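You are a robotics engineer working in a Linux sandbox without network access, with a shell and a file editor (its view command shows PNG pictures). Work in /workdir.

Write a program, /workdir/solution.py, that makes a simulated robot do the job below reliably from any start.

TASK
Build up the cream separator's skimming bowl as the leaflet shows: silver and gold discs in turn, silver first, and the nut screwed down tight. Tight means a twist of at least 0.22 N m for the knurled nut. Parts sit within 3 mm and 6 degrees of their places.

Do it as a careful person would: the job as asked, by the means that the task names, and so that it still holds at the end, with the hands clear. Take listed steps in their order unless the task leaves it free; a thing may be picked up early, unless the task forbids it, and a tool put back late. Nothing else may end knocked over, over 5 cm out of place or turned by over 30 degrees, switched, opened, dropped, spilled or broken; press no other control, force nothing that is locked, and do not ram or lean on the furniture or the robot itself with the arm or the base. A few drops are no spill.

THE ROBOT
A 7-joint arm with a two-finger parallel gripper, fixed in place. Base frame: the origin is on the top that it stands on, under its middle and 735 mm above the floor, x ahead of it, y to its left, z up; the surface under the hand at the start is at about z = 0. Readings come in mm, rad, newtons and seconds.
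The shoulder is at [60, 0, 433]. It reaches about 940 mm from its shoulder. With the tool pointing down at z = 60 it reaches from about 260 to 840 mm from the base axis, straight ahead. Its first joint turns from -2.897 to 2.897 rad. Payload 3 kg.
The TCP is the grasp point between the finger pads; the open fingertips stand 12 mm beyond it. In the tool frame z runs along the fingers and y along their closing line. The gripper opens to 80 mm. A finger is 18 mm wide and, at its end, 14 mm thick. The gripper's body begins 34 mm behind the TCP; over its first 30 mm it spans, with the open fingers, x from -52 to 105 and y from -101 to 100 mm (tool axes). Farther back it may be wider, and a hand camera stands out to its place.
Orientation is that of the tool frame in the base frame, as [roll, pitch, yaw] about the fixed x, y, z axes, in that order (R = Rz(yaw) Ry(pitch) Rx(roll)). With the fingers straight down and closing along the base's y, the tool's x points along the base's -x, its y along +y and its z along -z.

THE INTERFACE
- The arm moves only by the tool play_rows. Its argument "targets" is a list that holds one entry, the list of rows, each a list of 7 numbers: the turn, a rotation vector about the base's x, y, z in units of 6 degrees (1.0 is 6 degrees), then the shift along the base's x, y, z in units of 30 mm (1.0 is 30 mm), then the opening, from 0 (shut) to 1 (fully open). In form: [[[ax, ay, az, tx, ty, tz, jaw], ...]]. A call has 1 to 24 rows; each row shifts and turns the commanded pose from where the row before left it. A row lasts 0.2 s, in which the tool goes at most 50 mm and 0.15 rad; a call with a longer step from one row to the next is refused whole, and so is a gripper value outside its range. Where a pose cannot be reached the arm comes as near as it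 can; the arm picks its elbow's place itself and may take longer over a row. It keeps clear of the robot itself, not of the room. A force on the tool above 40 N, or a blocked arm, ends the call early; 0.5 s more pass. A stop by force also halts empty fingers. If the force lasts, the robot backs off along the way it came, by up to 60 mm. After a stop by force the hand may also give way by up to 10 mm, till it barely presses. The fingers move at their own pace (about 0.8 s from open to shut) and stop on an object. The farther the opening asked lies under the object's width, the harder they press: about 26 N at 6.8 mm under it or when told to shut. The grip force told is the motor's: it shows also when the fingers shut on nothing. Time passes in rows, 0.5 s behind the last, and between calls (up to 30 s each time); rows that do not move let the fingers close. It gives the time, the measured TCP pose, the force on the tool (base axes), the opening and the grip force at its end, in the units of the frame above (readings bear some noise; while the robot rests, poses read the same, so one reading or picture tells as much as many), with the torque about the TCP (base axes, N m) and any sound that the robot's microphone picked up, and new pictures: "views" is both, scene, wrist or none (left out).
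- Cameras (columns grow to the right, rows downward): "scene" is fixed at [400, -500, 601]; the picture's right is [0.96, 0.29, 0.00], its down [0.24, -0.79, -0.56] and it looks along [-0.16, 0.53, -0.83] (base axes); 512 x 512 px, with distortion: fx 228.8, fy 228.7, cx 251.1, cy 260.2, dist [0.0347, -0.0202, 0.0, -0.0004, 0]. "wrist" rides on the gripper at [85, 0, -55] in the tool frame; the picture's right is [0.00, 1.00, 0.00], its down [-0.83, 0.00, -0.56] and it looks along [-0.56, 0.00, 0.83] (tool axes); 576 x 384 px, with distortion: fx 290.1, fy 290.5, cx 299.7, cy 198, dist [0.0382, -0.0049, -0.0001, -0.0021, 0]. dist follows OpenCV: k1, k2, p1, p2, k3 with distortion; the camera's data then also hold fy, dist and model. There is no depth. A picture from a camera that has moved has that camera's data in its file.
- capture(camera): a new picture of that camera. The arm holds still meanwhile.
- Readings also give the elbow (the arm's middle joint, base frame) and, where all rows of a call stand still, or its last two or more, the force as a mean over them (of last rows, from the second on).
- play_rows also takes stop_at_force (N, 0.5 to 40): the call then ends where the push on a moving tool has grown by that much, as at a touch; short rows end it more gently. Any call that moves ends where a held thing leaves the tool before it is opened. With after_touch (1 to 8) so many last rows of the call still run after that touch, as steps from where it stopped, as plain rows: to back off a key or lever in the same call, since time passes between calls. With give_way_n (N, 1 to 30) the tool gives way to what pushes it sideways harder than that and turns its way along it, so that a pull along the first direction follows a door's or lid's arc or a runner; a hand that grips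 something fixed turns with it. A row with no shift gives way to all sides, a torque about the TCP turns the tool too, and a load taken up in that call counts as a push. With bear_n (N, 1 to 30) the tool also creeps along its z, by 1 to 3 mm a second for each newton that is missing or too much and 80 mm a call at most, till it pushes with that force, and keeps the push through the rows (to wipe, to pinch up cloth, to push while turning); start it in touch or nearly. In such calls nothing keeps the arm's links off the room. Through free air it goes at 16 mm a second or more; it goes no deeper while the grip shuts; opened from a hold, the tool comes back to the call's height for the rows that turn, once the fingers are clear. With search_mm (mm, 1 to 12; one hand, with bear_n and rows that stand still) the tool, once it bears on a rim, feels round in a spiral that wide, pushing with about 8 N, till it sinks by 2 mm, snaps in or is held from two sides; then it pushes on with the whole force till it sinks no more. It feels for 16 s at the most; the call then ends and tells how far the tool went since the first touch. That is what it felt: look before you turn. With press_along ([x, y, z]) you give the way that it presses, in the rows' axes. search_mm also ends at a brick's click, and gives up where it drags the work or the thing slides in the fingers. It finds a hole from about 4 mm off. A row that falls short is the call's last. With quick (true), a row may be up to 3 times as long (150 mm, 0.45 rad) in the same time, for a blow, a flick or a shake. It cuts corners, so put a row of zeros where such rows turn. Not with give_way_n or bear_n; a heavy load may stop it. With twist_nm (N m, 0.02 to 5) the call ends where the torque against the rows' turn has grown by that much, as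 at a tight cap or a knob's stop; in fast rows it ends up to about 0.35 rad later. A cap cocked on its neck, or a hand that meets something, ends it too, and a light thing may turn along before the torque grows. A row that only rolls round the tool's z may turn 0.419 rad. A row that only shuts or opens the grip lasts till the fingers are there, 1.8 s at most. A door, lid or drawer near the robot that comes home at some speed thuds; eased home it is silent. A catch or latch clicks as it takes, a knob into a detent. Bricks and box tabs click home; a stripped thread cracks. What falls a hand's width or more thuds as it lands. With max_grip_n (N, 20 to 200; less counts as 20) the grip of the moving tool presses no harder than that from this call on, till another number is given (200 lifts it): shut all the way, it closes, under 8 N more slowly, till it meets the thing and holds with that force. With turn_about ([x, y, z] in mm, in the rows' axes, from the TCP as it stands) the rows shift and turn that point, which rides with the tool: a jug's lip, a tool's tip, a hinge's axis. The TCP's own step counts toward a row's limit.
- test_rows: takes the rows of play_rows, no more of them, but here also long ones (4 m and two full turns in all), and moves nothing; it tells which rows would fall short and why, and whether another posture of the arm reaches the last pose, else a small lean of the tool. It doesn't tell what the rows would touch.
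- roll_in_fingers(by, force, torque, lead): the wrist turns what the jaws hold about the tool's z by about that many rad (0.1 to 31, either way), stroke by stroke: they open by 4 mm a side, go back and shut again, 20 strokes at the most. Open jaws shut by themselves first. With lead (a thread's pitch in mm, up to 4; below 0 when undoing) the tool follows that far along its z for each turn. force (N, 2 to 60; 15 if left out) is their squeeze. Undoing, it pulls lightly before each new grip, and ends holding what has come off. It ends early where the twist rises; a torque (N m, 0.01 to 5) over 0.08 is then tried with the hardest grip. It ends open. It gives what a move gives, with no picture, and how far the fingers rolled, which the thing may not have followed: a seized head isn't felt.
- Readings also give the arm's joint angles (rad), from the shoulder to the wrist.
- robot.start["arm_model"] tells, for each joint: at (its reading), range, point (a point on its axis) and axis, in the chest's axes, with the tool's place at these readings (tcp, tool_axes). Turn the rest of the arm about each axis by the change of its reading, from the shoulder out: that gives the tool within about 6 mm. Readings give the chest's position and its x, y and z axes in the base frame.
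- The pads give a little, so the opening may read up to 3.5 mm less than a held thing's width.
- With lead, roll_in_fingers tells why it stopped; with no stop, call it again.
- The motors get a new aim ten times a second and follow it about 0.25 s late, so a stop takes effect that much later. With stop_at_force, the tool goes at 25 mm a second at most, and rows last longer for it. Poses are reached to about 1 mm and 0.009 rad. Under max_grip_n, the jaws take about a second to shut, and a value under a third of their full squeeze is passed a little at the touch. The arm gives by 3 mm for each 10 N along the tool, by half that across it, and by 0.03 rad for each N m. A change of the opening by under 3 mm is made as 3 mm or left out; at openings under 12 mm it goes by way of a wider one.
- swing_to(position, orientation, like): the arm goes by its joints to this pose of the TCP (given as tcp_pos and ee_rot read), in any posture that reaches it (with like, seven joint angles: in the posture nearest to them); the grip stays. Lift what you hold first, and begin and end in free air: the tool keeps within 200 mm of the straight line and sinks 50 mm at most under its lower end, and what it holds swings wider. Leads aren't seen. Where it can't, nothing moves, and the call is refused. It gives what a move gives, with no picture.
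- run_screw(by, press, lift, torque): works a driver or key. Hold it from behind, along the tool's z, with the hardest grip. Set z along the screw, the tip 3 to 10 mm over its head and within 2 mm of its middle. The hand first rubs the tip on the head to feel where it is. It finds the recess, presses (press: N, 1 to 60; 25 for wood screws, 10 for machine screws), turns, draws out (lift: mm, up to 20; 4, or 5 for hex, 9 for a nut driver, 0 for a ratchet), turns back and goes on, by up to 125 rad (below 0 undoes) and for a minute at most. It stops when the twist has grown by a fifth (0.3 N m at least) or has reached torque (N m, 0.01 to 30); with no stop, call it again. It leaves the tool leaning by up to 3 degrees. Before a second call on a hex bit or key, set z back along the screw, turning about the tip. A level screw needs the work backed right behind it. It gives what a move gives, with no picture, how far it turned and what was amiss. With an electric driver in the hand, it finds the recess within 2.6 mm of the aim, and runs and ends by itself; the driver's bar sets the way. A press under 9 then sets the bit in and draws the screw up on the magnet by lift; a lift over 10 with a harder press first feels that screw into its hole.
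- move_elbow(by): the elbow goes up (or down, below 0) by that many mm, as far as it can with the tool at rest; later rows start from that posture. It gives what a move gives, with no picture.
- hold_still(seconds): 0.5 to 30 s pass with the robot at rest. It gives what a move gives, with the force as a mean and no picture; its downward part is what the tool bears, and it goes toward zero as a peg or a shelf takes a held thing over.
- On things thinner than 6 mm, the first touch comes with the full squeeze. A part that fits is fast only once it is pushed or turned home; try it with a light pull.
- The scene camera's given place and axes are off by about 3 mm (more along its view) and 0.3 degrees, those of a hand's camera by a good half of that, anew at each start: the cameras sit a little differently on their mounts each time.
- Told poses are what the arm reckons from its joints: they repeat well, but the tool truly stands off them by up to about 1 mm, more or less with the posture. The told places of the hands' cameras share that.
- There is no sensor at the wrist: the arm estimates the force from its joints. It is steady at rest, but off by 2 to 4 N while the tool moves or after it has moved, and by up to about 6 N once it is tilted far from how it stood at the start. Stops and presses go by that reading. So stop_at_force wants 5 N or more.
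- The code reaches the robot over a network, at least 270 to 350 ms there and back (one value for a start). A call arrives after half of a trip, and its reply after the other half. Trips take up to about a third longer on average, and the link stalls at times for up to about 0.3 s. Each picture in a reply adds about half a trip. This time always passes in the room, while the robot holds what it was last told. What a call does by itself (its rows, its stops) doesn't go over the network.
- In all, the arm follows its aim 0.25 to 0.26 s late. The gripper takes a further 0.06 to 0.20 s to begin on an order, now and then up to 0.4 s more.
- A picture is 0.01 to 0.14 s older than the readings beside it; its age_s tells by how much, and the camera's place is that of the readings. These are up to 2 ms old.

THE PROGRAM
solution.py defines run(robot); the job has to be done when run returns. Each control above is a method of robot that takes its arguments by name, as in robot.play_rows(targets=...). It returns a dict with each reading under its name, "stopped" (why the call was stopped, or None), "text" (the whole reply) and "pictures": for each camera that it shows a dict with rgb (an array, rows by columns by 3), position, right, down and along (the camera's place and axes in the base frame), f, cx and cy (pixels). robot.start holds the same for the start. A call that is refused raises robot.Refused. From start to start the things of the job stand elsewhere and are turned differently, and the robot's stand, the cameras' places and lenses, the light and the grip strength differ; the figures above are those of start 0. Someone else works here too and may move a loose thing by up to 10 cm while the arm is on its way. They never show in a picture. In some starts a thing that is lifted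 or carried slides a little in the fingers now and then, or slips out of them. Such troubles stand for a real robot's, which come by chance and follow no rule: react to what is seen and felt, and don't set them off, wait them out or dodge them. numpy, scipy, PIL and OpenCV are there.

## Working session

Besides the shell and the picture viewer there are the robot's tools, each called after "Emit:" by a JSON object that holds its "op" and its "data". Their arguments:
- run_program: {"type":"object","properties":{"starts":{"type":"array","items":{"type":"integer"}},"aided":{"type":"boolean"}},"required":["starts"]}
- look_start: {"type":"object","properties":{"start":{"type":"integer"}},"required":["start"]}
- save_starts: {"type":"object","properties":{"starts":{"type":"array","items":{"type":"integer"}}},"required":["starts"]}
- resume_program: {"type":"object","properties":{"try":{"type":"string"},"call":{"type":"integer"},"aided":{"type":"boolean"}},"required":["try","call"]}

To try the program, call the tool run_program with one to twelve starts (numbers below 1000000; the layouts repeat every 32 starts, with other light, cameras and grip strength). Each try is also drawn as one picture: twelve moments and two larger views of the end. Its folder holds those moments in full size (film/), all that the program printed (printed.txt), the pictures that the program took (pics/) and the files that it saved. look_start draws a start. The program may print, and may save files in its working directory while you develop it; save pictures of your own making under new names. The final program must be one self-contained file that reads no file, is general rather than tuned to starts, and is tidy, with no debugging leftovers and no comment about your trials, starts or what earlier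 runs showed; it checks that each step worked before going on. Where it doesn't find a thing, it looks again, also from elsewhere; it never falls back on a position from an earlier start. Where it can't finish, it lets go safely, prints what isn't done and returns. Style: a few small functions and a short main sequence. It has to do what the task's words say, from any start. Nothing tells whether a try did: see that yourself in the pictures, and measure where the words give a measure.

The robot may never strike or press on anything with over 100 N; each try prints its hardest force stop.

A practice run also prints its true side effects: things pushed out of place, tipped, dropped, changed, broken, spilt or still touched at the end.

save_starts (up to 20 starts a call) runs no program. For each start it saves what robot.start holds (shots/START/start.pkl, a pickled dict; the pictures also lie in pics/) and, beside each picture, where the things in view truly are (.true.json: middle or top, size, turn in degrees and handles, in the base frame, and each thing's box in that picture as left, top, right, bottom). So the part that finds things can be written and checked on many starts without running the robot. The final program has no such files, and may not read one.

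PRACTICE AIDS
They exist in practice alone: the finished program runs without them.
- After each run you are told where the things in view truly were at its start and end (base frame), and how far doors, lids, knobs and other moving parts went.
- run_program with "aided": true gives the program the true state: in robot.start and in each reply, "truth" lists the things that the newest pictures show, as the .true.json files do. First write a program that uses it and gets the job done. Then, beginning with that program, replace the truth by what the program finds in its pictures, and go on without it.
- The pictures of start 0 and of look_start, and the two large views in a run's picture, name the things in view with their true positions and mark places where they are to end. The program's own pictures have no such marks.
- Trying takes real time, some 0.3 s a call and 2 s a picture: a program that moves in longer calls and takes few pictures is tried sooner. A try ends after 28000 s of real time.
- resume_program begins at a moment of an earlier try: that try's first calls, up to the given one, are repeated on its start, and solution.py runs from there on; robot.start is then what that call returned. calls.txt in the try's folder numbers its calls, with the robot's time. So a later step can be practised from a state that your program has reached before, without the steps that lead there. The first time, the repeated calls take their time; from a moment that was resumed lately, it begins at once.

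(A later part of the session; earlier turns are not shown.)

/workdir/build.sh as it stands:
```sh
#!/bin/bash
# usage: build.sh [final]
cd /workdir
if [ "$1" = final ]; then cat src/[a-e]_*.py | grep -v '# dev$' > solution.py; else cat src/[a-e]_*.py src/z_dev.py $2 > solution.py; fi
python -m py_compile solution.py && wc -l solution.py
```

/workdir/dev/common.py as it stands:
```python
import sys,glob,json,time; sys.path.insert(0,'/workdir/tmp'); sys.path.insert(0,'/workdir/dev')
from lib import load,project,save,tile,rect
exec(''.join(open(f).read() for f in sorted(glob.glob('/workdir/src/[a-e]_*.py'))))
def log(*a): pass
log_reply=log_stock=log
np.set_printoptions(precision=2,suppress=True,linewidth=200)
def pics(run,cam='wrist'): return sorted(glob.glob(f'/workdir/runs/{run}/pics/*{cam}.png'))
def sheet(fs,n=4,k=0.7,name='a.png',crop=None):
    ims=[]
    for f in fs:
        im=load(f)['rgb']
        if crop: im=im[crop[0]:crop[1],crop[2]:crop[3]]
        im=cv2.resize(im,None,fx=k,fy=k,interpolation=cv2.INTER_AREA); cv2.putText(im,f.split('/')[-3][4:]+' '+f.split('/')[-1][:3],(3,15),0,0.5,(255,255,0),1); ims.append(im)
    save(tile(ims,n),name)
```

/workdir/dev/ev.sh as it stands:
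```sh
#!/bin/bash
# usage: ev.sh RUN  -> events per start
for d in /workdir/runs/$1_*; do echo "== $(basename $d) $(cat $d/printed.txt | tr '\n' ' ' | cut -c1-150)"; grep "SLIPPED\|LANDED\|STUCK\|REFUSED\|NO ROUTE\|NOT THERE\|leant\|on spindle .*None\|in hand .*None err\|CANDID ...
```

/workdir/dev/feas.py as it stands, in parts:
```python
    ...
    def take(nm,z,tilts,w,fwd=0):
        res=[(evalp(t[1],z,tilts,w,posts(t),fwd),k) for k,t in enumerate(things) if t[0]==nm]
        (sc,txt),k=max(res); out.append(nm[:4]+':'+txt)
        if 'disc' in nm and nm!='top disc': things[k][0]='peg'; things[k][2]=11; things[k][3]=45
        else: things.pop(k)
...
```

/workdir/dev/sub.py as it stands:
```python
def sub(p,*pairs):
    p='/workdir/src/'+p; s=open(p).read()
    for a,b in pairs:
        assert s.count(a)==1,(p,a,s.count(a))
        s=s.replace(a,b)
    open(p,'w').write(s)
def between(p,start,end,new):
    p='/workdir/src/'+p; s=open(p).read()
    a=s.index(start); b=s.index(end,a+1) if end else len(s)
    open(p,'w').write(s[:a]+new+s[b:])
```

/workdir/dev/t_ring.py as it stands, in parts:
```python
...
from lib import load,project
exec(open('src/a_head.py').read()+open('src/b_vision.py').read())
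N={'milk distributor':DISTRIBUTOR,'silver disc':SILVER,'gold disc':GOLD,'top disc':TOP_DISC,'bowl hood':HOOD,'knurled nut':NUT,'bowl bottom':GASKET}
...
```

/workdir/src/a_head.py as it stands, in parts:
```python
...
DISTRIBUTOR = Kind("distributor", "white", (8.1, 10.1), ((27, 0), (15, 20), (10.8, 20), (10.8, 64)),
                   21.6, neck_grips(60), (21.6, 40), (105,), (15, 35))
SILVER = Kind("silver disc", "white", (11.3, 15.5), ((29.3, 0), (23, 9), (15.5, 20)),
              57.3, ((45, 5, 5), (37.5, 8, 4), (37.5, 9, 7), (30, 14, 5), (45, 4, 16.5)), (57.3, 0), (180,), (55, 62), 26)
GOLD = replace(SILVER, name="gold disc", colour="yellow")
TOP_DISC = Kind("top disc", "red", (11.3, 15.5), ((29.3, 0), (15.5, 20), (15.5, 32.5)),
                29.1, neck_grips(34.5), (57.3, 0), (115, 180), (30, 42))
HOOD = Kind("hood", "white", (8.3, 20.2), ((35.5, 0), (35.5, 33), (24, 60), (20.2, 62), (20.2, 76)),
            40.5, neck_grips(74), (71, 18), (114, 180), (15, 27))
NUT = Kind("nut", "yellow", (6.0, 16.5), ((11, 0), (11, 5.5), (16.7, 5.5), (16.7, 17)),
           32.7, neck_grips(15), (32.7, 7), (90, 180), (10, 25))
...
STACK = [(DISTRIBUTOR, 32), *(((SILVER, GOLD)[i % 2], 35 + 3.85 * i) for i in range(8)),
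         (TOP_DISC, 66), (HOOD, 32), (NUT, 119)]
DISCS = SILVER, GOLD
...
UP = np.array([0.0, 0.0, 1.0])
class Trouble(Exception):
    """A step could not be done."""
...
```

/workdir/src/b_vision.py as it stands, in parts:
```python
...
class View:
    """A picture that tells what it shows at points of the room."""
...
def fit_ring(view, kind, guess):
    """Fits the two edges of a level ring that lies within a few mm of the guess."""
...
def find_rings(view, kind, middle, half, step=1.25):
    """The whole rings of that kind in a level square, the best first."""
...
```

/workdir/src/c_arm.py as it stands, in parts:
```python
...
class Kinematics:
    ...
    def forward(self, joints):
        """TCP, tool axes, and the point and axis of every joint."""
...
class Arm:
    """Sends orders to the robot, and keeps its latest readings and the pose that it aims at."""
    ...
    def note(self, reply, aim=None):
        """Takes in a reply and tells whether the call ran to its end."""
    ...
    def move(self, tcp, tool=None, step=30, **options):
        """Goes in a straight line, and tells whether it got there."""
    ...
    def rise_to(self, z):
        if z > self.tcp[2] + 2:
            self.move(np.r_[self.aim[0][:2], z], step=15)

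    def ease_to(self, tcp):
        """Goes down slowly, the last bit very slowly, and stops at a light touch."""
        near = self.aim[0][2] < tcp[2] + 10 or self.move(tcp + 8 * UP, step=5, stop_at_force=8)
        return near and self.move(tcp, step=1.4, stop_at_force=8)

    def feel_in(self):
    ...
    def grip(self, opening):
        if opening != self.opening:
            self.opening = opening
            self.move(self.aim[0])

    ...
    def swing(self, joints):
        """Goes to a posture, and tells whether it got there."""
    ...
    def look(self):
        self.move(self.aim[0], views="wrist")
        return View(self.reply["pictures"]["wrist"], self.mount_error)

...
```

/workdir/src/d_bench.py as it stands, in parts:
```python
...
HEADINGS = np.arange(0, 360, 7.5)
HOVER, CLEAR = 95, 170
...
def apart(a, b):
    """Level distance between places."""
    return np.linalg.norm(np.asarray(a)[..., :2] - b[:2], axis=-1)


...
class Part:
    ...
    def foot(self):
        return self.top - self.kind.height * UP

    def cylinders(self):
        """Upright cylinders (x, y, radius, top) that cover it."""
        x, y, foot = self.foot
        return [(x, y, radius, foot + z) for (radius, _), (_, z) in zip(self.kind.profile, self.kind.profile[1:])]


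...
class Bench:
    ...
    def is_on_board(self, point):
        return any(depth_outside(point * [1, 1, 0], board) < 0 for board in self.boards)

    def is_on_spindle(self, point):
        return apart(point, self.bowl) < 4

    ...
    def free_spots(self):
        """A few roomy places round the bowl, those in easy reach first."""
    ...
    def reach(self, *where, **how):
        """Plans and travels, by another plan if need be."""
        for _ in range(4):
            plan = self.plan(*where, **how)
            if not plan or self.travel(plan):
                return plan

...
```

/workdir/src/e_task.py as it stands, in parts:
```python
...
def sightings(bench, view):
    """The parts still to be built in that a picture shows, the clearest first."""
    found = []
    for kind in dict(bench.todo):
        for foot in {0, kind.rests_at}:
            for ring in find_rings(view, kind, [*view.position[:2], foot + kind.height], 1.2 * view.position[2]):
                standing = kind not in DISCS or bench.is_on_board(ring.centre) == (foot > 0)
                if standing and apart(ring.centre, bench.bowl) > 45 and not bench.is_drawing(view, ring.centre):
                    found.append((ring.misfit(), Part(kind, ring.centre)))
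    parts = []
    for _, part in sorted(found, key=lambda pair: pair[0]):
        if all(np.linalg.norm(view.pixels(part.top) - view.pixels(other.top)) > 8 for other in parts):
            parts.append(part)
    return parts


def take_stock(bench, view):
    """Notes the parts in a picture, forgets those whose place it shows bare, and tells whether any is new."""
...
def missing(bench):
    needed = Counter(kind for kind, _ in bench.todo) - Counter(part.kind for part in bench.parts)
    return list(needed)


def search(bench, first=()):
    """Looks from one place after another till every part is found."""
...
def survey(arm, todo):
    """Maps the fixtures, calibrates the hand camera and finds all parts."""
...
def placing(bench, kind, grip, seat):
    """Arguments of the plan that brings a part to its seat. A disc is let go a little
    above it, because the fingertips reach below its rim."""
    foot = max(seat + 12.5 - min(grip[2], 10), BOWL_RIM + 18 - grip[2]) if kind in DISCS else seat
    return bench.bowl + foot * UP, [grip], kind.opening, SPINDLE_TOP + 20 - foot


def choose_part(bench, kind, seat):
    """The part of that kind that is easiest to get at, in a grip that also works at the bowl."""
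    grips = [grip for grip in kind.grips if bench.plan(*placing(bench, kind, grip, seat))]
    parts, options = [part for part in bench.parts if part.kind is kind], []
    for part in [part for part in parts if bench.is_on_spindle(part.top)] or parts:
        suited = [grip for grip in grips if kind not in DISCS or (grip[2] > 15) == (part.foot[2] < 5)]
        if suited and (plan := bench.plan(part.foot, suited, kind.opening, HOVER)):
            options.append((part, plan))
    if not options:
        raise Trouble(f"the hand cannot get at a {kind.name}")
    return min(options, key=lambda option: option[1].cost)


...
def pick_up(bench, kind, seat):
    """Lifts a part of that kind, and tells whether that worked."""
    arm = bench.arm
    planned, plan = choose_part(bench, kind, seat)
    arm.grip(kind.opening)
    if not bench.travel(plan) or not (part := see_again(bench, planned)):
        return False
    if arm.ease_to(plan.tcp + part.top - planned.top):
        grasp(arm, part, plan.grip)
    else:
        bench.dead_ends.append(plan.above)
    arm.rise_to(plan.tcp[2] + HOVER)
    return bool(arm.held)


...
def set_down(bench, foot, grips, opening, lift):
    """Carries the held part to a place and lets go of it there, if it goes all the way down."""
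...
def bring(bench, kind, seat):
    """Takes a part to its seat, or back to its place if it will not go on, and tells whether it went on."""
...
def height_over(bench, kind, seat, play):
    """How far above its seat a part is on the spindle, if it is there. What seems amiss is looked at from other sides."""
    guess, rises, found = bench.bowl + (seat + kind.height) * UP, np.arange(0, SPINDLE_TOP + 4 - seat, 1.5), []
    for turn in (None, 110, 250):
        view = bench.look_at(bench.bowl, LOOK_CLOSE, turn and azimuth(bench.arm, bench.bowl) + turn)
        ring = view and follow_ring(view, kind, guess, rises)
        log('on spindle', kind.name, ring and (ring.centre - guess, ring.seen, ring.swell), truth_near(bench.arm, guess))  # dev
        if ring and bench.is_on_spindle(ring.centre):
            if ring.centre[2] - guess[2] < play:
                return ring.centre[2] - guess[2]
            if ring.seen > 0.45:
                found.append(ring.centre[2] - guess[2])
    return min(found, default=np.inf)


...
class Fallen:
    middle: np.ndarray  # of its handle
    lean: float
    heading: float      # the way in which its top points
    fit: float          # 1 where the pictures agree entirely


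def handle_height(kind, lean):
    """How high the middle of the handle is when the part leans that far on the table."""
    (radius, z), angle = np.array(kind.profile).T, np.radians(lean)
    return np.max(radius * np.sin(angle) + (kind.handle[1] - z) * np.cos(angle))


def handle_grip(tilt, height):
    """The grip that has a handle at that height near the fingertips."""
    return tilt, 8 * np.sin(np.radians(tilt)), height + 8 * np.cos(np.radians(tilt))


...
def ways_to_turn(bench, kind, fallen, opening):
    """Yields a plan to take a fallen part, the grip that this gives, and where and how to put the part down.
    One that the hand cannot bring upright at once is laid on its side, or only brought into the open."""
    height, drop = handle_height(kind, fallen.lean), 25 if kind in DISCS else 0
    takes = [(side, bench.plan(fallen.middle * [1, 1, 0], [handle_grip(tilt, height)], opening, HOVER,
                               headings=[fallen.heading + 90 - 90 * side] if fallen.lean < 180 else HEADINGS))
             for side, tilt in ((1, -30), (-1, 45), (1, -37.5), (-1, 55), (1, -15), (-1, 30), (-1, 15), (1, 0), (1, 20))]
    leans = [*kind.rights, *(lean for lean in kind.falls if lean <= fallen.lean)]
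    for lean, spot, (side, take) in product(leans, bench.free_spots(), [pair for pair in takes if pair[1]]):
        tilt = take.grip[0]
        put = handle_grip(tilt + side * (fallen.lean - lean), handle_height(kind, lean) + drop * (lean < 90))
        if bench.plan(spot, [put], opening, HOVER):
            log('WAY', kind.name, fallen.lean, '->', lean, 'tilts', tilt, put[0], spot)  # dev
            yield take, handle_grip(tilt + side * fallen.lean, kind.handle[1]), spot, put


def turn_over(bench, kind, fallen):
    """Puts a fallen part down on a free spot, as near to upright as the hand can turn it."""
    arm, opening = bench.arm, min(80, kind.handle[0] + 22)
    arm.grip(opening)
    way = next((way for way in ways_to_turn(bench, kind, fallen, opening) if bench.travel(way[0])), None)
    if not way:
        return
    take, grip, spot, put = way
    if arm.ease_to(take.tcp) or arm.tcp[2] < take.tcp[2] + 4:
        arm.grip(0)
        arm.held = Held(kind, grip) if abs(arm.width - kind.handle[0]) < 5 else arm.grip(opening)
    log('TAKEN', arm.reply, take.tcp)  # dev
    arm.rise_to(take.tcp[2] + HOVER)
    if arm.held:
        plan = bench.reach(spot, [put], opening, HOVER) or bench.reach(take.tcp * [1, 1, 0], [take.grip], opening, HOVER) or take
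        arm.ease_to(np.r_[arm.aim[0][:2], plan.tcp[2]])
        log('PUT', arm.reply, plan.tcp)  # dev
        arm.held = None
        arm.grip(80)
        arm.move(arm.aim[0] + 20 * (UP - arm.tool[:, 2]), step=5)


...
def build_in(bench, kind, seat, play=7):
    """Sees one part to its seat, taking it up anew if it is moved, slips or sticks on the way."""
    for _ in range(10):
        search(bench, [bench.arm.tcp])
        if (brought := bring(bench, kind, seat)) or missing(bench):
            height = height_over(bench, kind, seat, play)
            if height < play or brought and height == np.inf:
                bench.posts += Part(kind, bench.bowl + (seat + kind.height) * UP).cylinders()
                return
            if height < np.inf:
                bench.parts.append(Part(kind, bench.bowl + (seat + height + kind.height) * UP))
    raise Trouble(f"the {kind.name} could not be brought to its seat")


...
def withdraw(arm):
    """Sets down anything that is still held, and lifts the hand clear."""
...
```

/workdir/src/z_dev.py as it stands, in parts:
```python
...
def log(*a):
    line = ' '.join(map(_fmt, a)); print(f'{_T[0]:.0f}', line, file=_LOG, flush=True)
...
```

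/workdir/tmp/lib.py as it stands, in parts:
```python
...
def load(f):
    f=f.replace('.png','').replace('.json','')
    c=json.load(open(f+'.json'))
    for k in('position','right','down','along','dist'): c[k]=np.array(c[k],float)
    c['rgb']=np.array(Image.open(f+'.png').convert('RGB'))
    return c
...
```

```bash
cd /workdir && tail -22 runs/029_start8/log.txt | cut -c1-200; echo; tail -8 runs/029_start5/log.txt | cut -c1-200; echo;  grep -n -A22 "SLIPPED (test) silver" runs/029_start27/log.txt | cut -c1-200 | grep -v " plan "; echo; grep -A40 "SLIPPED (test) distr" runs/029_start22/log.txt | cut -c1-200 | grep -v " plan "
```

```text
396 . at [330.2, 503.1, 111.0] F[-1.5, -2.0, 1.0] w72.6   [1.16 1.0 0.02 1.36 -0.3 1.52 -0.26]
397 . at [330.4, 503.1, 111.2] F[-1.6, -2.0, 1.1] w72.6   [1.16 1.0 0.02 1.37 -0.3 1.52 -0.26]
397 again silver disc [330.43 498.81 20.0] [330.37 499.76 20.0] 1.00 0.10 True (silver disc (330.00 500.00 10.00) 0 (0.00 21.00))
402 . at [330.5, 504.7, 24.6] F[-1.7, -1.9, 2.6] w72.6   [1.16 1.22 0.02 1.19 -0.3 1.48 -0.25]
404 . at [330.6, 505.3, 17.4] F[-2.3, -1.8, 2.4] w72.6   [1.16 1.24 0.02 1.17 -0.3 1.48 -0.25]
405 . at [330.6, 505.3, 17.5] F[-2.2, -1.8, 2.4] w72.6   [1.16 1.24 0.02 1.18 -0.3 1.48 -0.25]
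407 . at [331.9, 508.5, 30.0] F[-4.2, -4.8, 31.5] w35.1   [1.16 1.22 0.02 1.18 -0.3 1.49 -0.25]
408 . at [331.9, 508.5, 30.0] F[-4.2, -4.8, 31.5] w35.1   [1.16 1.22 0.02 1.18 -0.3 1.49 -0.25]
408 grasp 35.10 ([1.82 2.9 0.0] 1.00 0.19) (silver disc (332.00 503.00 10.00) 0 (0.00 21.00))
411 . at [331.4, 511.3, 35.5] F[-1.9, -3.2, 0.4] w72.0   [1.16 1.21 0.03 1.19 -0.3 1.49 -0.26]
413 . at [330.0, 504.1, 93.0] F[0.0, -2.7, 0.0] w72.0   [1.15 1.04 0.04 1.34 -0.3 1.51 -0.26]
415 . at [330.2, 505.2, 170.0] F[-0.2, -3.0, 0.8] w72.0   [1.14 0.89 0.04 1.41 -0.3 1.59 -0.28]
416 . at [330.3, 505.2, 169.9] F[-0.2, -3.0, 0.9] w72.0   [1.14 0.89 0.04 1.4 -0.3 1.59 -0.28]
416 new silver disc [339.53 504.31 20.0]
416 LANDED (((330.00 381.00 45.00) 0 (34.00 55.00)) ((330.00 380.00 61.00) 0 (50.00 71.00)) ((339.00 505.00 10.00) 0 (0.00 21.00)) ((330.00 380.00 53.00) 0 (42.00 63.00)))
416 plan [330.62 379.51 65.6] (45 5 5) h 262.50 gap 35.24 spare 0.88 n 42
416 plan [330.62 379.51 66.6] (37.50 8 4) h 270.00 gap 35.01 spare 0.96 n 42
416 plan [330.62 379.51 63.6] (37.50 9 7) h 270.00 gap 35.01 spare 0.96 n 42
416 plan [330.62 379.51 65.6] (30 14 5) h 270.00 gap 34.90 spare 0.93 n 42
416 plan [330.62 379.51 60.6] (45 4 16.50) h 262.50 gap 41.74 spare 0.90 n 42
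416 plan [339.53 504.31 0.0] (45 4 16.50) h 0.00 gap -8.54 spare 0.80 n 0
419 . at [330.1, 504.8, 260.9] F[-1.2, -3.0, 1.2] w72.0   [1.14 0.74 0.06 1.42 -0.3 1.72 -0.31]

383 on spindle gold disc ([-0.38 -0.54 1.5] 0.52 0.16) (gold disc (467.00 0.00 65.00) 0 (54.00 75.00))
383 plan [467.19 -0.83 65.6] (45 5 5) h 180.00 gap 35.24 spare 0.97 n 42
383 plan [467.19 -0.83 66.6] (37.50 8 4) h 180.00 gap 35.01 spare 0.87 n 42
383 plan [467.19 -0.83 63.6] (37.50 9 7) h 180.00 gap 35.01 spare 0.87 n 42
383 plan [467.19 -0.83 65.6] (30 14 5) h 180.00 gap 34.90 spare 0.78 n 42
383 plan [467.19 -0.83 60.6] (45 4 16.50) h 180.00 gap 41.23 spare 0.96 n 42
383 plan [566.25 99.23 0.0] (45 4 16.50) h 0.00 gap -6.48 spare -1.00 n 0
386 . at [466.8, -0.8, 259.9] F[-0.4, 0.0, -0.2] w69.8   [0.0 -0.1 -0.0 2.7 -0.0 0.53 0.0]

150:167 SLIPPED (test) silver disc at [312.9, 284.7, 137.9] F[-0.3, 0.3, 1.1] w71.8  ['heard: thud']
151-168 . at [311.8, 284.3, 169.8] F[0.2, 0.5, 0.0] w71.8   [0.92 0.17 0.06 2.75 -2.05 0.67 -0.26]
152-169 . at [311.8, 284.5, 169.7] F[0.0, 0.4, 0.1] w71.8   [0.92 0.17 0.06 2.75 -2.05 0.67 -0.26]
153-169 new top disc [365.64 245.91 32.5]
154-169 new silver disc [318.19 230.69 20.0]
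155-169 LANDED (((285.00 425.00 36.00) 0 (26.00 46.00)) ((375.00 425.00 36.00) 0 (26.00 46.00)) ((318.00 229.00 10.00) 180 (0.00 21.00)) ((375.00 335.00 36.00) 0 (26.00 46.00)))
165-172 . at [278.4, 423.2, 126.1] F[1.2, -1.4, 1.4] w71.8   [1.2 0.47 0.03 2.39 -1.76 0.71 -0.39]
166-174 . at [278.4, 423.1, 126.0] F[1.3, -1.5, 1.5] w71.8   [1.2 0.47 0.03 2.39 -1.76 0.71 -0.39]
167-174 again silver disc [283.74 423.97 46.0] [284.17 423.69 46.0] 1.00 0.15 True (silver disc (285.00 425.00 36.00) 0 (26.00 46.00))
168-178 . at [278.7, 423.3, 39.7] F[1.3, 0.0, 1.8] w71.8   [1.2 0.74 0.03 2.25 -1.89 0.75 -0.22]
169-181 . at [278.8, 423.6, 32.2] F[0.4, -0.3, 2.0] w71.8   [1.2 0.76 0.03 2.23 -1.89 0.75 -0.21]
170-182 . at [278.7, 423.5, 32.1] F[0.2, -0.4, 2.2] w71.8   [1.2 0.76 0.03 2.23 -1.9 0.75 -0.21]
171-184 . at [278.7, 423.5, 32.1] F[0.4, -0.4, 2.3] w57.4   [1.2 0.76 0.03 2.23 -1.89 0.75 -0.21]
172-185 . at [278.7, 423.5, 32.1] F[0.4, -0.4, 2.3] w57.4   [1.2 0.76 0.03 2.23 -1.89 0.75 -0.21]

81 SLIPPED (test) distributor at [146.6, 651.2, 176.4] F[-0.5, 0.3, 0.5] w37.1  
82 . at [146.5, 651.2, 176.4] F[-0.4, 0.3, 0.5] w37.1   [1.45 0.68 -0.01 1.78 0.01 0.69 -0.41]
82 LANDED (((65.00 592.00 18.00) 105 (-23.00 58.00)))
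85 . at [229.4, 429.9, 170.6] F[-1.1, 0.8, 0.3] w37.1   [1.17 0.29 0.03 2.52 -0.03 0.34 -0.36]
86 . at [229.2, 430.2, 170.4] F[-1.1, 0.8, 0.3] w37.1   [1.17 0.29 0.02 2.51 -0.03 0.34 -0.36]
86 on spindle distributor ([-0.06 -1.77 6.0] 0.21 -0.09) (bowl bottom (230.00 430.00 66.00) 0 (8.00 124.00))
88 . at [229.2, 430.3, 170.4] F[-1.1, 0.8, 0.3] w72.1   [1.17 0.29 0.02 2.51 -0.03 0.34 -0.36]
91 . at [179.3, 633.3, 126.0] F[0.6, -2.6, 1.4] w72.1   [1.44 0.74 0.01 1.89 -1.61 0.61 -0.77]
92 . at [179.3, 633.0, 125.9] F[0.7, -2.6, 1.4] w72.1   [1.44 0.74 0.01 1.89 -1.61 0.61 -0.77]
92 again silver disc [183.68 635.61 46.0] [183.55 637.42 46.0] 0.08 0.07 True (silver disc (191.00 624.00 39.00) 39 (5.00 72.00))
94 . at [179.5, 633.1, 169.4] F[1.1, -2.1, 0.0] w72.1   [1.43 0.63 0.03 1.95 -1.55 0.61 -0.85]
96 . at [179.5, 633.5, 170.2] F[0.7, -1.9, 0.1] w72.1   [1.43 0.63 0.03 1.95 -1.55 0.61 -0.85]
96 LANDED (((185.00 725.00 36.00) 0 (26.00 46.00)) ((275.00 725.00 36.00) 0 (26.00 46.00)) ((191.00 624.00 39.00) 39 (5.00 72.00)) ((275.00 635.00 36.00) 0 (26.00 46.00)))
99 . at [229.2, 430.7, 169.8] F[-0.8, 1.3, 0.9] w72.1   [1.14 0.29 0.05 2.52 -0.04 0.33 -0.87]
100 . at [229.1, 430.8, 169.7] F[-0.9, 1.3, 0.8] w72.1   [1.14 0.29 0.05 2.52 -0.04 0.33 -0.87]
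100 on spindle silver disc None None
105 . at [228.9, 430.8, 169.6] F[2.1, -0.7, 0.8] w72.1   [1.19 0.29 0.0 2.51 -0.02 0.34 1.21]
106 . at [229.0, 430.7, 169.6] F[2.1, -0.7, 0.8] w72.1   [1.19 0.29 0.0 2.51 -0.02 0.34 1.21]
106 on spindle silver disc None None
110 . at [229.7, 430.5, 169.7] F[0.8, -0.4, 1.1] w72.1   [1.15 0.29 0.04 2.52 -0.03 0.33 -1.15]
111 . at [229.6, 430.5, 169.6] F[0.9, -0.5, 1.2] w72.1   [1.15 0.29 0.04 2.52 -0.03 0.33 -1.14]
111 on spindle silver disc None None
113 . at [176.6, 437.7, 300.5] F[0.9, -2.2, 0.9] w72.1   [1.34 -0.05 0.08 2.52 -0.64 0.78 -1.1]
114 . at [176.6, 437.8, 300.1] F[1.0, -2.2, 1.0] w72.1   [1.34 -0.05 0.08 2.52 -0.64 0.78 -1.1]
114 CANDIDATE silver disc [61.3 620.22 20.0] 180 0 0.05
118 . at [175.7, 437.1, 300.1] F[0.9, -1.6, 0.7] w72.1   [1.34 -0.05 0.08 2.52 -0.64 0.78 -1.1]
```

```bash
cd /workdir && cat > dev/x_disc.py <<'EOF'

def run(robot):
    arm = Arm(robot); bench = survey(arm, list(STACK))
    pick_up(bench, SILVER, 35)
    spot = bench.free_spots()[0]
    plan = bench.reach(spot + 12 * UP, [arm.held.grip], SILVER.opening, HOVER)
    arm.ease_to(plan.tcp); arm.held = None; arm.grip(SILVER.opening); arm.rise_to(CLEAR)
    log('READY')
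    for tilt, press in ((0, 0), (0, 1), (45, 0), (45, 1), (30, 0), (37.5, 0), (15, 0), (0, -1), (45, -1)):
        t = np.radians(tilt); grip = (tilt, 12 * np.sin(t) - 9 * np.cos(t) * (tilt > 0), 12 * np.cos(t) + 9 * np.sin(t))
        arm.look(); tr = min((t for t in arm.truth if 'silver' in t['name']), key=lambda t: t['centre'][2])
        c = np.array([*tr['centre'][:2], 0.0])
        plan = bench.reach(c, [(grip[0], grip[1], grip[2] + 5)], SILVER.opening, HOVER)
        if not plan: log('no plan', tilt); continue
        ring = fit_ring(arm.look(), SILVER, c + 20 * UP)
        goal = plan.tcp + ring.centre - c - 25 * UP
        arm.ease_to(goal + 3 * UP)
        arm.move(goal - 4 * UP, step=0.7, stop_at_force=5)
        log('TOUCH', tilt, press, 'z', arm.tcp[2], 'expected', grip[2], arm.reply)
        if press == 1: arm.move(arm.tcp - 1.5 * UP)
        if press == -1: arm.move(arm.tcp + 1.5 * UP)
        arm.grip(0)
        log('SHUT', arm.reply)
        z = arm.tcp[2]
        arm.rise_to(z + 40)
        arm.look(); tr = min((t for t in arm.truth if 'silver' in t['name']), key=lambda t: apart(t['centre'], c))
        log('RESULT', tilt, press, arm.reply, tr['centre'], tr['tilt'])
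        if arm.width > 50:
            for d in ([40, 0, 0], [-40, 0, 0]): arm.move(arm.aim[0] + d, step=40)
            arm.look(); tr = min((t for t in arm.truth if 'silver' in t['name']), key=lambda t: apart(t['centre'], c))
            log('SHAKEN', arm.reply, tr['centre'], tr['tilt'])
            arm.move(np.r_[arm.aim[0][:2], z + 3], step=8)
        arm.grip(SILVER.opening); arm.rise_to(CLEAR)
EOF
./build.sh dev dev/x_disc.py
```

```text
1077 solution.py
```

Emit:
{"op": "run_program", "data": {"starts": [8], "aided": true}}

```text
start 8: the program ran to its end; ended at 346 s after 168 calls; force stops 1, the hardest at 40 N; side effects: none; picture: runs/030_start8/film.png
truly, at the start (base frame, mm): milk distributor middle [142.0, 499.0, 32.0], turned 52.0 degrees; silver disc middle [285.0, 675.0, 36.0], turned -90.0 degrees; silver disc middle [375.0, 675.0, 36.0], turned -90.0 degrees; silver disc middle [285.0, 585.0, 36.0], turned -90.0 degrees; silver disc middle [375.0, 585.0, 36.0], turned -90.0 degrees; gold disc middle [285.0, 175.0, 36.0], turned -90.0 degrees; gold disc middle [375.0, 175.0, 36.0], turned -90.0 degrees; gold disc middle [285.0, 85.0, 36.0], turned -90.0 degrees; gold disc middle [375.0, 85.0, 36.0], turned -90.0 degrees; top disc middle [90.0, 336.0, 16.0], turned -174.0 degrees; bowl hood middle [218.0, 313.0, 38.0], turned -2.0 degrees; knurled nut middle [208.0, 398.0, 9.0], turned 51.0 degrees; bowl bottom middle [330.0, 380.0, 66.0], turned -90.0 degrees; skimming bowl leaflet middle [552.0, 273.0, 133.0], turned -88.0 degrees
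truly, at the end (base frame, mm): milk distributor middle [142.0, 498.0, 32.0], turned 52.0 degrees; silver disc middle [285.0, 675.0, 36.0], turned -90.0 degrees; silver disc middle [375.0, 675.0, 36.0], turned -90.0 degrees; silver disc middle [235.0, 491.0, 10.0], turned 173.0 degrees; silver disc middle [375.0, 585.0, 36.0], turned -90.0 degrees; bowl hood middle [218.0, 313.0, 38.0], turned -2.0 degrees; knurled nut middle [208.0, 398.0, 9.0], turned 51.0 degrees; bowl bottom middle [330.0, 380.0, 66.0], turned -90.0 degrees; skimming bowl leaflet middle [552.0, 273.0, 133.0], turned -88.0 degrees
```

```bash
cd /workdir && grep "TOUCH\|SHUT\|RESULT\|SHAKEN\|no plan" runs/030_start8/log.txt | cut -c1-200
```

```text
105 TOUCH 0 0 z 12.20 expected 12.00 at [237.6, 484.5, 12.2] F[0.4, -0.1, 0.9] w72.0 stopped in row 8: the force on the tool changed by as much as was asked 
107 SHUT at [238.8, 484.3, 12.4] F[0.1, 0.4, 0.5] w57.6  
110 RESULT 0 0 at [238.1, 483.7, 52.2] F[-1.4, 0.0, 0.6] w57.6   (237.00 483.00 50.00) 0
113 SHAKEN at [237.7, 483.8, 52.2] F[-0.1, -0.4, 1.1] w57.6   (236.00 483.00 50.00) 0
132 TOUCH 0 1 z 12.30 expected 12.00 at [238.0, 483.2, 12.3] F[-0.6, -0.5, 3.1] w72.6 stopped in row 7: the force on the tool changed by as much as was asked 
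135 SHUT at [237.8, 483.7, 12.4] F[0.0, -1.8, 9.0] w57.6  
138 RESULT 0 1 at [237.6, 483.1, 52.5] F[-1.5, 0.6, 0.4] w57.6   (236.00 482.00 50.00) 0
141 SHAKEN at [237.8, 483.0, 52.7] F[0.1, -2.0, 0.9] w57.6   (236.00 482.00 51.00) 0
162 TOUCH 45 0 z 15.10 expected 14.85 at [236.7, 484.6, 15.1] F[-1.6, -1.8, 1.6] w72.6 stopped in row 10: the force on the tool changed by as much as was asked 
164 SHUT at [236.7, 484.4, 15.1] F[-1.0, -2.4, 1.0] w56.1  
166 RESULT 45 0 at [236.5, 483.9, 54.6] F[-1.0, -1.4, 0.1] w56.1   (236.00 481.00 50.00) 0
170 SHAKEN at [237.1, 484.1, 55.3] F[-0.9, -4.2, 0.6] w56.1   (236.00 481.00 50.00) 0
189 TOUCH 45 1 z 14.90 expected 14.85 at [237.4, 483.3, 14.9] F[-1.8, -2.6, 2.4] w72.3 stopped in row 9: the force on the tool changed by as much as was asked 
192 SHUT at [237.5, 483.5, 14.9] F[-0.8, -1.3, 4.7] w56.4  
194 RESULT 45 1 at [237.5, 482.9, 55.0] F[-1.0, -2.7, 1.4] w56.4   (237.00 480.00 50.00) 0
198 SHAKEN at [237.3, 482.8, 54.4] F[-1.1, -2.8, 0.3] w56.4   (236.00 480.00 50.00) 0
219 TOUCH 30 0 z 15.20 expected 14.89 at [236.7, 482.1, 15.2] F[0.8, -0.9, 1.1] w72.3 stopped in row 10: the force on the tool changed by as much as was asked 
220 SHUT at [236.7, 481.9, 15.2] F[1.1, -1.2, 0.8] w56.1  
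223 RESULT 30 0 at [237.4, 481.6, 55.0] F[0.3, 0.5, -0.8] w56.1   (238.00 481.00 50.00) 0
227 SHAKEN at [237.7, 481.7, 54.4] F[1.3, -1.7, -0.2] w56.1   (238.00 482.00 50.00) 0
249 TOUCH 37.50 0 z 15.20 expected 15.00 at [237.7, 480.5, 15.2] F[-2.8, 0.1, 4.2] w72.0 stopped in row 9: the force on the tool changed by as much as was asked 
251 SHUT at [238.0, 480.5, 15.2] F[-2.4, 0.2, 3.8] w57.0  
254 RESULT 37.50 0 at [237.8, 480.7, 54.8] F[-3.0, 0.1, 1.7] w57.0   (238.00 481.00 50.00) 0
257 SHAKEN at [237.7, 480.0, 54.7] F[-1.4, -1.2, 0.7] w57.0   (238.00 480.00 50.00) 0
278 TOUCH 15 0 z 14.30 expected 13.92 at [242.0, 477.5, 14.3] F[-0.4, -2.5, 1.1] w72.0 stopped in row 9: the force on the tool changed by as much as was asked 
280 SHUT at [242.2, 477.6, 14.3] F[-0.1, -2.3, 0.6] w57.3  
283 RESULT 15 0 at [241.7, 477.6, 53.8] F[-0.4, -0.3, 1.7] w57.3   (238.00 481.00 50.00) 0
286 SHAKEN at [242.7, 476.9, 53.6] F[-0.8, -1.6, 0.6] w57.3   (239.00 481.00 50.00) 0
306 TOUCH 0 -1 z 12.60 expected 12.00 at [242.1, 481.6, 12.6] F[1.1, -0.7, 1.1] w72.3 stopped in row 9: the force on the tool changed by as much as was asked 
310 SHUT at [241.9, 481.5, 13.6] F[1.0, -0.5, 0.9] w57.6  
312 RESULT 0 -1 at [241.8, 480.7, 53.0] F[-0.2, -0.2, 1.8] w57.6   (242.00 480.00 50.00) 0
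316 SHAKEN at [242.3, 480.9, 53.1] F[-0.5, -1.5, 1.8] w57.6   (243.00 480.00 50.00) 0
336 TOUCH 45 -1 z 20.00 expected 14.85 at [241.0, 480.4, 20.0] F[-1.0, -0.2, 3.5] w72.6 stopped in row 4: the force on the tool changed by as much as was asked 
339 SHUT at [241.0, 481.4, 32.3] F[-2.5, -4.4, 32.3] w31.5  
342 RESULT 45 -1 at [241.9, 480.4, 35.5] F[-0.8, -0.5, 3.1] w0.0   (235.00 491.00 10.00) 0
```

```bash
cd /workdir && grep -h "on spindle distributor" runs/02[169]*/log.txt | cut -c1-120; cd dev; cat > t_ud.py <<'EOF'
from common import *
import re
def mount(run):
    m=re.search(r'calibrated \d+ \[(.*?)\] \[(.*?)\]',open(f'/workdir/runs/{run}/log.txt').read())
    ME=np.array(m.group(1).split()[2:]+m.group(2).split(),float); ME[3:]=np.radians(ME[3:]); return ME
if __name__=='__main__':
  for run,c,n0 in (('029_start27',(318,229),30),('029_start5',(566,100),25),('029_start8',(330,500),25)):
    ME=mount(run); out=[]
    for f in pics(run)[n0:]:
        v=View(load(f),ME)
        for r in find_rings(v,SILVER,[*c,20],40)[:1]:
            out.append(f'{np.linalg.norm(v.position-r.centre):.0f}:{r.swell:.2f}/{r.seen:.2f}')
    print(run,*out)
  for k,c in (('silv',(-76,392)),('gold',(157,718))):
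    pass
EOF
python t_ud.py
```

```text
99 on spindle distributor ([0.21 0.01 0.0] 0.43 -0.04) (milk distributor (280.00 480.00 64.00) 0 (32.00 96.00))
120 on spindle distributor ([0.47 0.52 0.0] 0.55 0.03) (milk distributor (330.00 430.00 64.00) 0 (32.00 96.00))
100 on spindle distributor ([0.74 0.12 0.0] 0.38 -0.08) (milk distributor (396.00 425.00 64.00) 0 (32.00 96.00))
103 on spindle distributor ([0.52 -0.01 0.0] 0.36 0.31) (milk distributor (537.00 283.00 64.00) 0 (32.00 96.00))
102 on spindle distributor ([0.26 0.23 0.0] 0.45 0.14) (milk distributor (380.00 -230.00 64.00) 0 (32.00 96.00))
103 on spindle distributor ([-0.33 -0.2 1.5] 0.51 0.05) (milk distributor (452.00 283.00 64.00) 0 (32.00 96.00))
102 on spindle distributor ([0.3 -0.18 4.5] 0.23 0.16) (milk distributor (331.00 430.00 64.00) 0 (32.00 96.00))
102 on spindle distributor ([0.24 0.22 0.0] 0.53 0.17) (milk distributor (230.00 430.00 64.00) 0 (32.00 96.00))
102 on spindle distributor ([0.76 -0.36 1.5] 0.41 0.22) (milk distributor (331.00 480.00 64.00) 0 (32.00 96.00))
106 on spindle distributor ([-0.4 -0.06 0.0] 0.49 0.19) (milk distributor (537.00 283.00 64.00) 0 (32.00 96.00))
97 on spindle distributor None (milk distributor (329.00 130.00 64.00) 0 (32.00 96.00))
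97 on spindle distributor None (milk distributor (329.00 130.00 64.00) 0 (32.00 96.00))
97 on spindle distributor None (milk distributor (329.00 130.00 64.00) 0 (32.00 96.00))
105 on spindle distributor ([0.52 0.13 0.0] 0.47 -0.05) (milk distributor (330.00 230.00 64.00) 0 (32.00 96.00))
105 on spindle distributor ([-0.55 -0.71 0.0] 0.41 0.07) (milk distributor (608.00 142.00 64.00) 0 (32.00 96.00))
106 on spindle distributor ([-0.05 -0.35 0.0] 0.48 0.33) (milk distributor (280.00 329.00 64.00) 0 (32.00 96.00))
101 on spindle distributor ([0.38 0.3 0.0] 0.47 0.14) (milk distributor (467.00 0.00 64.00) 0 (32.00 96.00))
100 on spindle distributor ([0.12 -0.75 3.0] 0.23 0.02) (milk distributor (502.00 35.00 64.00) 0 (32.00 96.00))
86 on spindle distributor ([-0.06 -1.77 6.0] 0.21 -0.09) (bowl bottom (230.00 430.00 66.00) 0 (8.00 124.00))
144 on spindle distributor ([-0.04 -0.53 0.0] 0.54 0.11) (milk distributor (330.00 129.00 64.00) 0 (32.00 96.00))
120 on spindle distributor ([0.87 -0.27 0.0] 0.44 -0.04) (milk distributor (467.00 0.00 64.00) 0 (32.00 96.00))
123 on spindle distributor ([0.66 -1.47 0.0] 0.31 0.14) (milk distributor (331.00 380.00 64.00) 0 (32.00 96.00))
029_start27 255:-0.76/0.84 254:-0.74/0.81 254:-0.79/0.94 254:-0.76/0.85 254:-0.77/0.90
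029_start5 303:0.15/0.99 303:0.08/0.97 259:0.13/0.95 303:0.14/0.99 303:0.14/1.00 215:0.09/1.00 127:0.18/1.00 127:0.17/1.00 294:0.13/1.00 294:0.14/1.00
029_start8 296:0.08/0.98 296:0.05/0.99 263:0.10/1.00 184:0.16/0.88 296:0.01/0.99 296:0.05/1.00 257:0.11/1.00 182:0.18/1.00 273:0.13/0.97 257:0.08/0.98 185:0.17/1.00 272:0.13/0.95 197:0.10/1.00 104:0.22/0.99 116:0.18/1.00 255:0.03/1.00
```

```bash
cd /workdir && python - <<'EOF'
exec(open('dev/sub.py').read())
sub('a_head.py',('(30, 14, 5), (45, 4, 16.5)), (57.3, 0)','(30, 14, 5), (45, 5, 14), (52.5, 4, 13.5)), (57.3, 0)'))
sub('c_arm.py',('''        """Goes down slowly, the last bit very slowly, and stops at a light touch."""
        near = self.aim[0][2] < tcp[2] + 10 or self.move(tcp + 8 * UP, step=5, stop_at_force=8)
        return near and self.move(tcp, step=1.4, stop_at_force=8)
''','''        """Goes down slowly, the last bit very slowly, stops at a light touch and tells whether it is there."""
        if self.aim[0][2] < tcp[2] + 10 or self.move(tcp + 8 * UP, step=5, stop_at_force=8):
            self.move(tcp, step=1.4, stop_at_force=8)
        return self.tcp[2] < tcp[2] + 3
'''))
sub('e_task.py',
('''                standing = kind not in DISCS or bench.is_on_board(ring.centre) == (foot > 0)
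''','''                on_board, right_way_up = bench.is_on_board(ring.centre), ring.swell > -0.25
                standing = kind not in DISCS or (on_board if foot else right_way_up and not on_board)
'''),
('(grip[2] > 15) == (part.foot[2] < 5)','(grip[2] > 12) == (part.foot[2] < 5)'),
('''    if not options:
        raise Trouble(f"the hand cannot get at a {kind.name}")
    return min(options, key=lambda option: option[1].cost)
''','''    return min(options, key=lambda option: option[1].cost, default=(parts[0], None))
'''),
('''    planned, plan = choose_part(bench, kind, seat)
''','''    planned, plan = choose_part(bench, kind, seat)
    if not plan:
        bench.parts.remove(planned)
        turn_over(bench, kind, Fallen(planned.foot + kind.handle[1] * UP, 0, 0))
        return False
'''),
('''        if ring and bench.is_on_spindle(ring.centre):
''','''        if ring and ring.seen > 0.3 and bench.is_on_spindle(ring.centre):
'''),
('    fit: float          # 1 where','    fit: float = 1      # 1 where'),
('''    """The grip that has a handle at that height near the fingertips."""
    return tilt, 8 * np.sin(np.radians(tilt)), height + 8 * np.cos(np.radians(tilt))
''','''    """The grip that has a handle at that height near the fingertips, which at the lowest touch the table."""
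    sin, cos = np.sin(np.radians(tilt)), np.cos(np.radians(tilt))
    return tilt, 8 * sin, max(height + 8 * cos, 12 * cos + 9 * abs(sin) - 1)
'''),
('''    height, drop = handle_height(kind, fallen.lean), 25 if kind in DISCS else 0
''','''    height, drop = fallen.middle[2], 25 if kind in DISCS else 0
'''),
('if fallen.lean < 180 else HEADINGS','if fallen.lean % 180 else HEADINGS'),
('''    leans = [*kind.rights, *(lean for lean in kind.falls if lean <= fallen.lean)]
''','''    leans = [lean for lean in (0, *kind.rights, *kind.falls) if lean <= fallen.lean]
'''),
('drop * (lean < 90))','drop * (0 < lean < 90))'),
('    if arm.ease_to(take.tcp) or arm.tcp[2] < take.tcp[2] + 4:','    if arm.ease_to(take.tcp):'),
('''        if (brought := bring(bench, kind, seat)) or missing(bench):
''','''        brought = bring(bench, kind, seat)
        if brought or missing(bench) and apart(bench.arm.tcp, bench.bowl) < 40:
'''),
)
EOF
cat > dev/x_drops.py <<'EOF'

def drop(bench, kind, seat, rng):
    arm = bench.arm
    plan = bench.plan(*placing(bench, kind, arm.held.grip, seat))
    route = bench.route(plan.above)
    goal = arm.model.forward(route[0][None])[0][0]
    arm.swing(arm.joints + rng.uniform(0, 0.8) * (route[0] - arm.joints))
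    d = (goal - arm.tcp) / np.linalg.norm(goal - arm.tcp) * rng.uniform(0, 12) / 30
    rows = [[0, 0, 0, *d, 0]] + [[0, 0, 0, *d, kind.opening / 80]] * 3
    arm.held, arm.opening = None, kind.opening
    arm.note(arm.robot.play_rows(targets=[np.array(rows).tolist()]))
    log('SLIPPED (test)', kind.name, arm.reply)
    arm.rise_to(CLEAR); take_stock(bench, arm.look())
    log('LANDED', [(t['centre'], t['tilt']) for t in arm.truth if kind.name in t['name'] and (kind not in DISCS or t['tilt'] or t['centre'][2] != 36)])

def get(bench, kind, seat):
    for _ in range(5):
        search(bench, [bench.arm.tcp])
        with suppress(Slipped):
            if pick_up(bench, kind, seat): return
        bench.arm.rise_to(CLEAR); take_stock(bench, bench.arm.look())
    raise Trouble('no pick')

def run(robot):
    arm = Arm(robot); bench = survey(arm, list(STACK)); out = []
    rng = np.random.default_rng(int(abs(arm.joints).sum() * 1e4) + SEED)
    for kind in KINDS:
        seat = dict(STACK)[kind]
        bench.todo[:] = [(kind, seat)] * (4 if kind in DISCS else 1)
        try:
            get(bench, kind, seat)
            for n in range(COUNT):
                drop(bench, kind, seat, rng)
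                if kind in DISCS:
                    search(bench, [arm.tcp])
                    for p in bench.parts:
                        if p.kind is kind and p.foot[2] > 5 and any(o.kind is kind and o.foot[2] < 5 for o in bench.parts):
                            bench.posts += p.cylinders(); bench.parts = [o for o in bench.parts if o is not p]; bench.todo.pop()
                get(bench, kind, seat)
                out.append(kind.name[:3] + '+'); log('RESULT ok')
            spot = bench.free_spots()[-1]
            set_down(bench, spot + (10 if kind in DISCS else 0) * UP, [arm.held.grip], kind.opening, HOVER)
            take_stock(bench, arm.look())
        except (Trouble, Slipped) as e:
            out.append(kind.name[:3] + '-'); log('RESULT fail', str(e))
            withdraw(arm)
    print(*out)
SEED, COUNT, KINDS = 0, 2, (HOOD, NUT, TOP_DISC, DISTRIBUTOR, SILVER)
EOF
sed -i 's/\\|PUT/\\|PUT\\|RESULT/' dev/ev.sh
./build.sh dev dev/x_drops.py; cd dev; python t_feas.py
```

```text
1098 solution.py
0:000000000100 1:000000000004 2:000003030000 3:000000000000 4:000000000100 5:000000000404 6:000000000000 7:000000000000 8:000000000000 9:000000000000 10:000000000000 11:000000000000 12:000000000000 13:100000000000 14:000000000000 15:000000000030 16:000000000000 17:000000000000 18:000000000000 19:000000020000 20:000000000010 21:000000000000 22:000000000001 23:000000000000 24:000000000000 25:000000000002 26:000000030005 27:100000000110 28:000000000000 29:000000000000 30:000000000001 31:000000030001
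```

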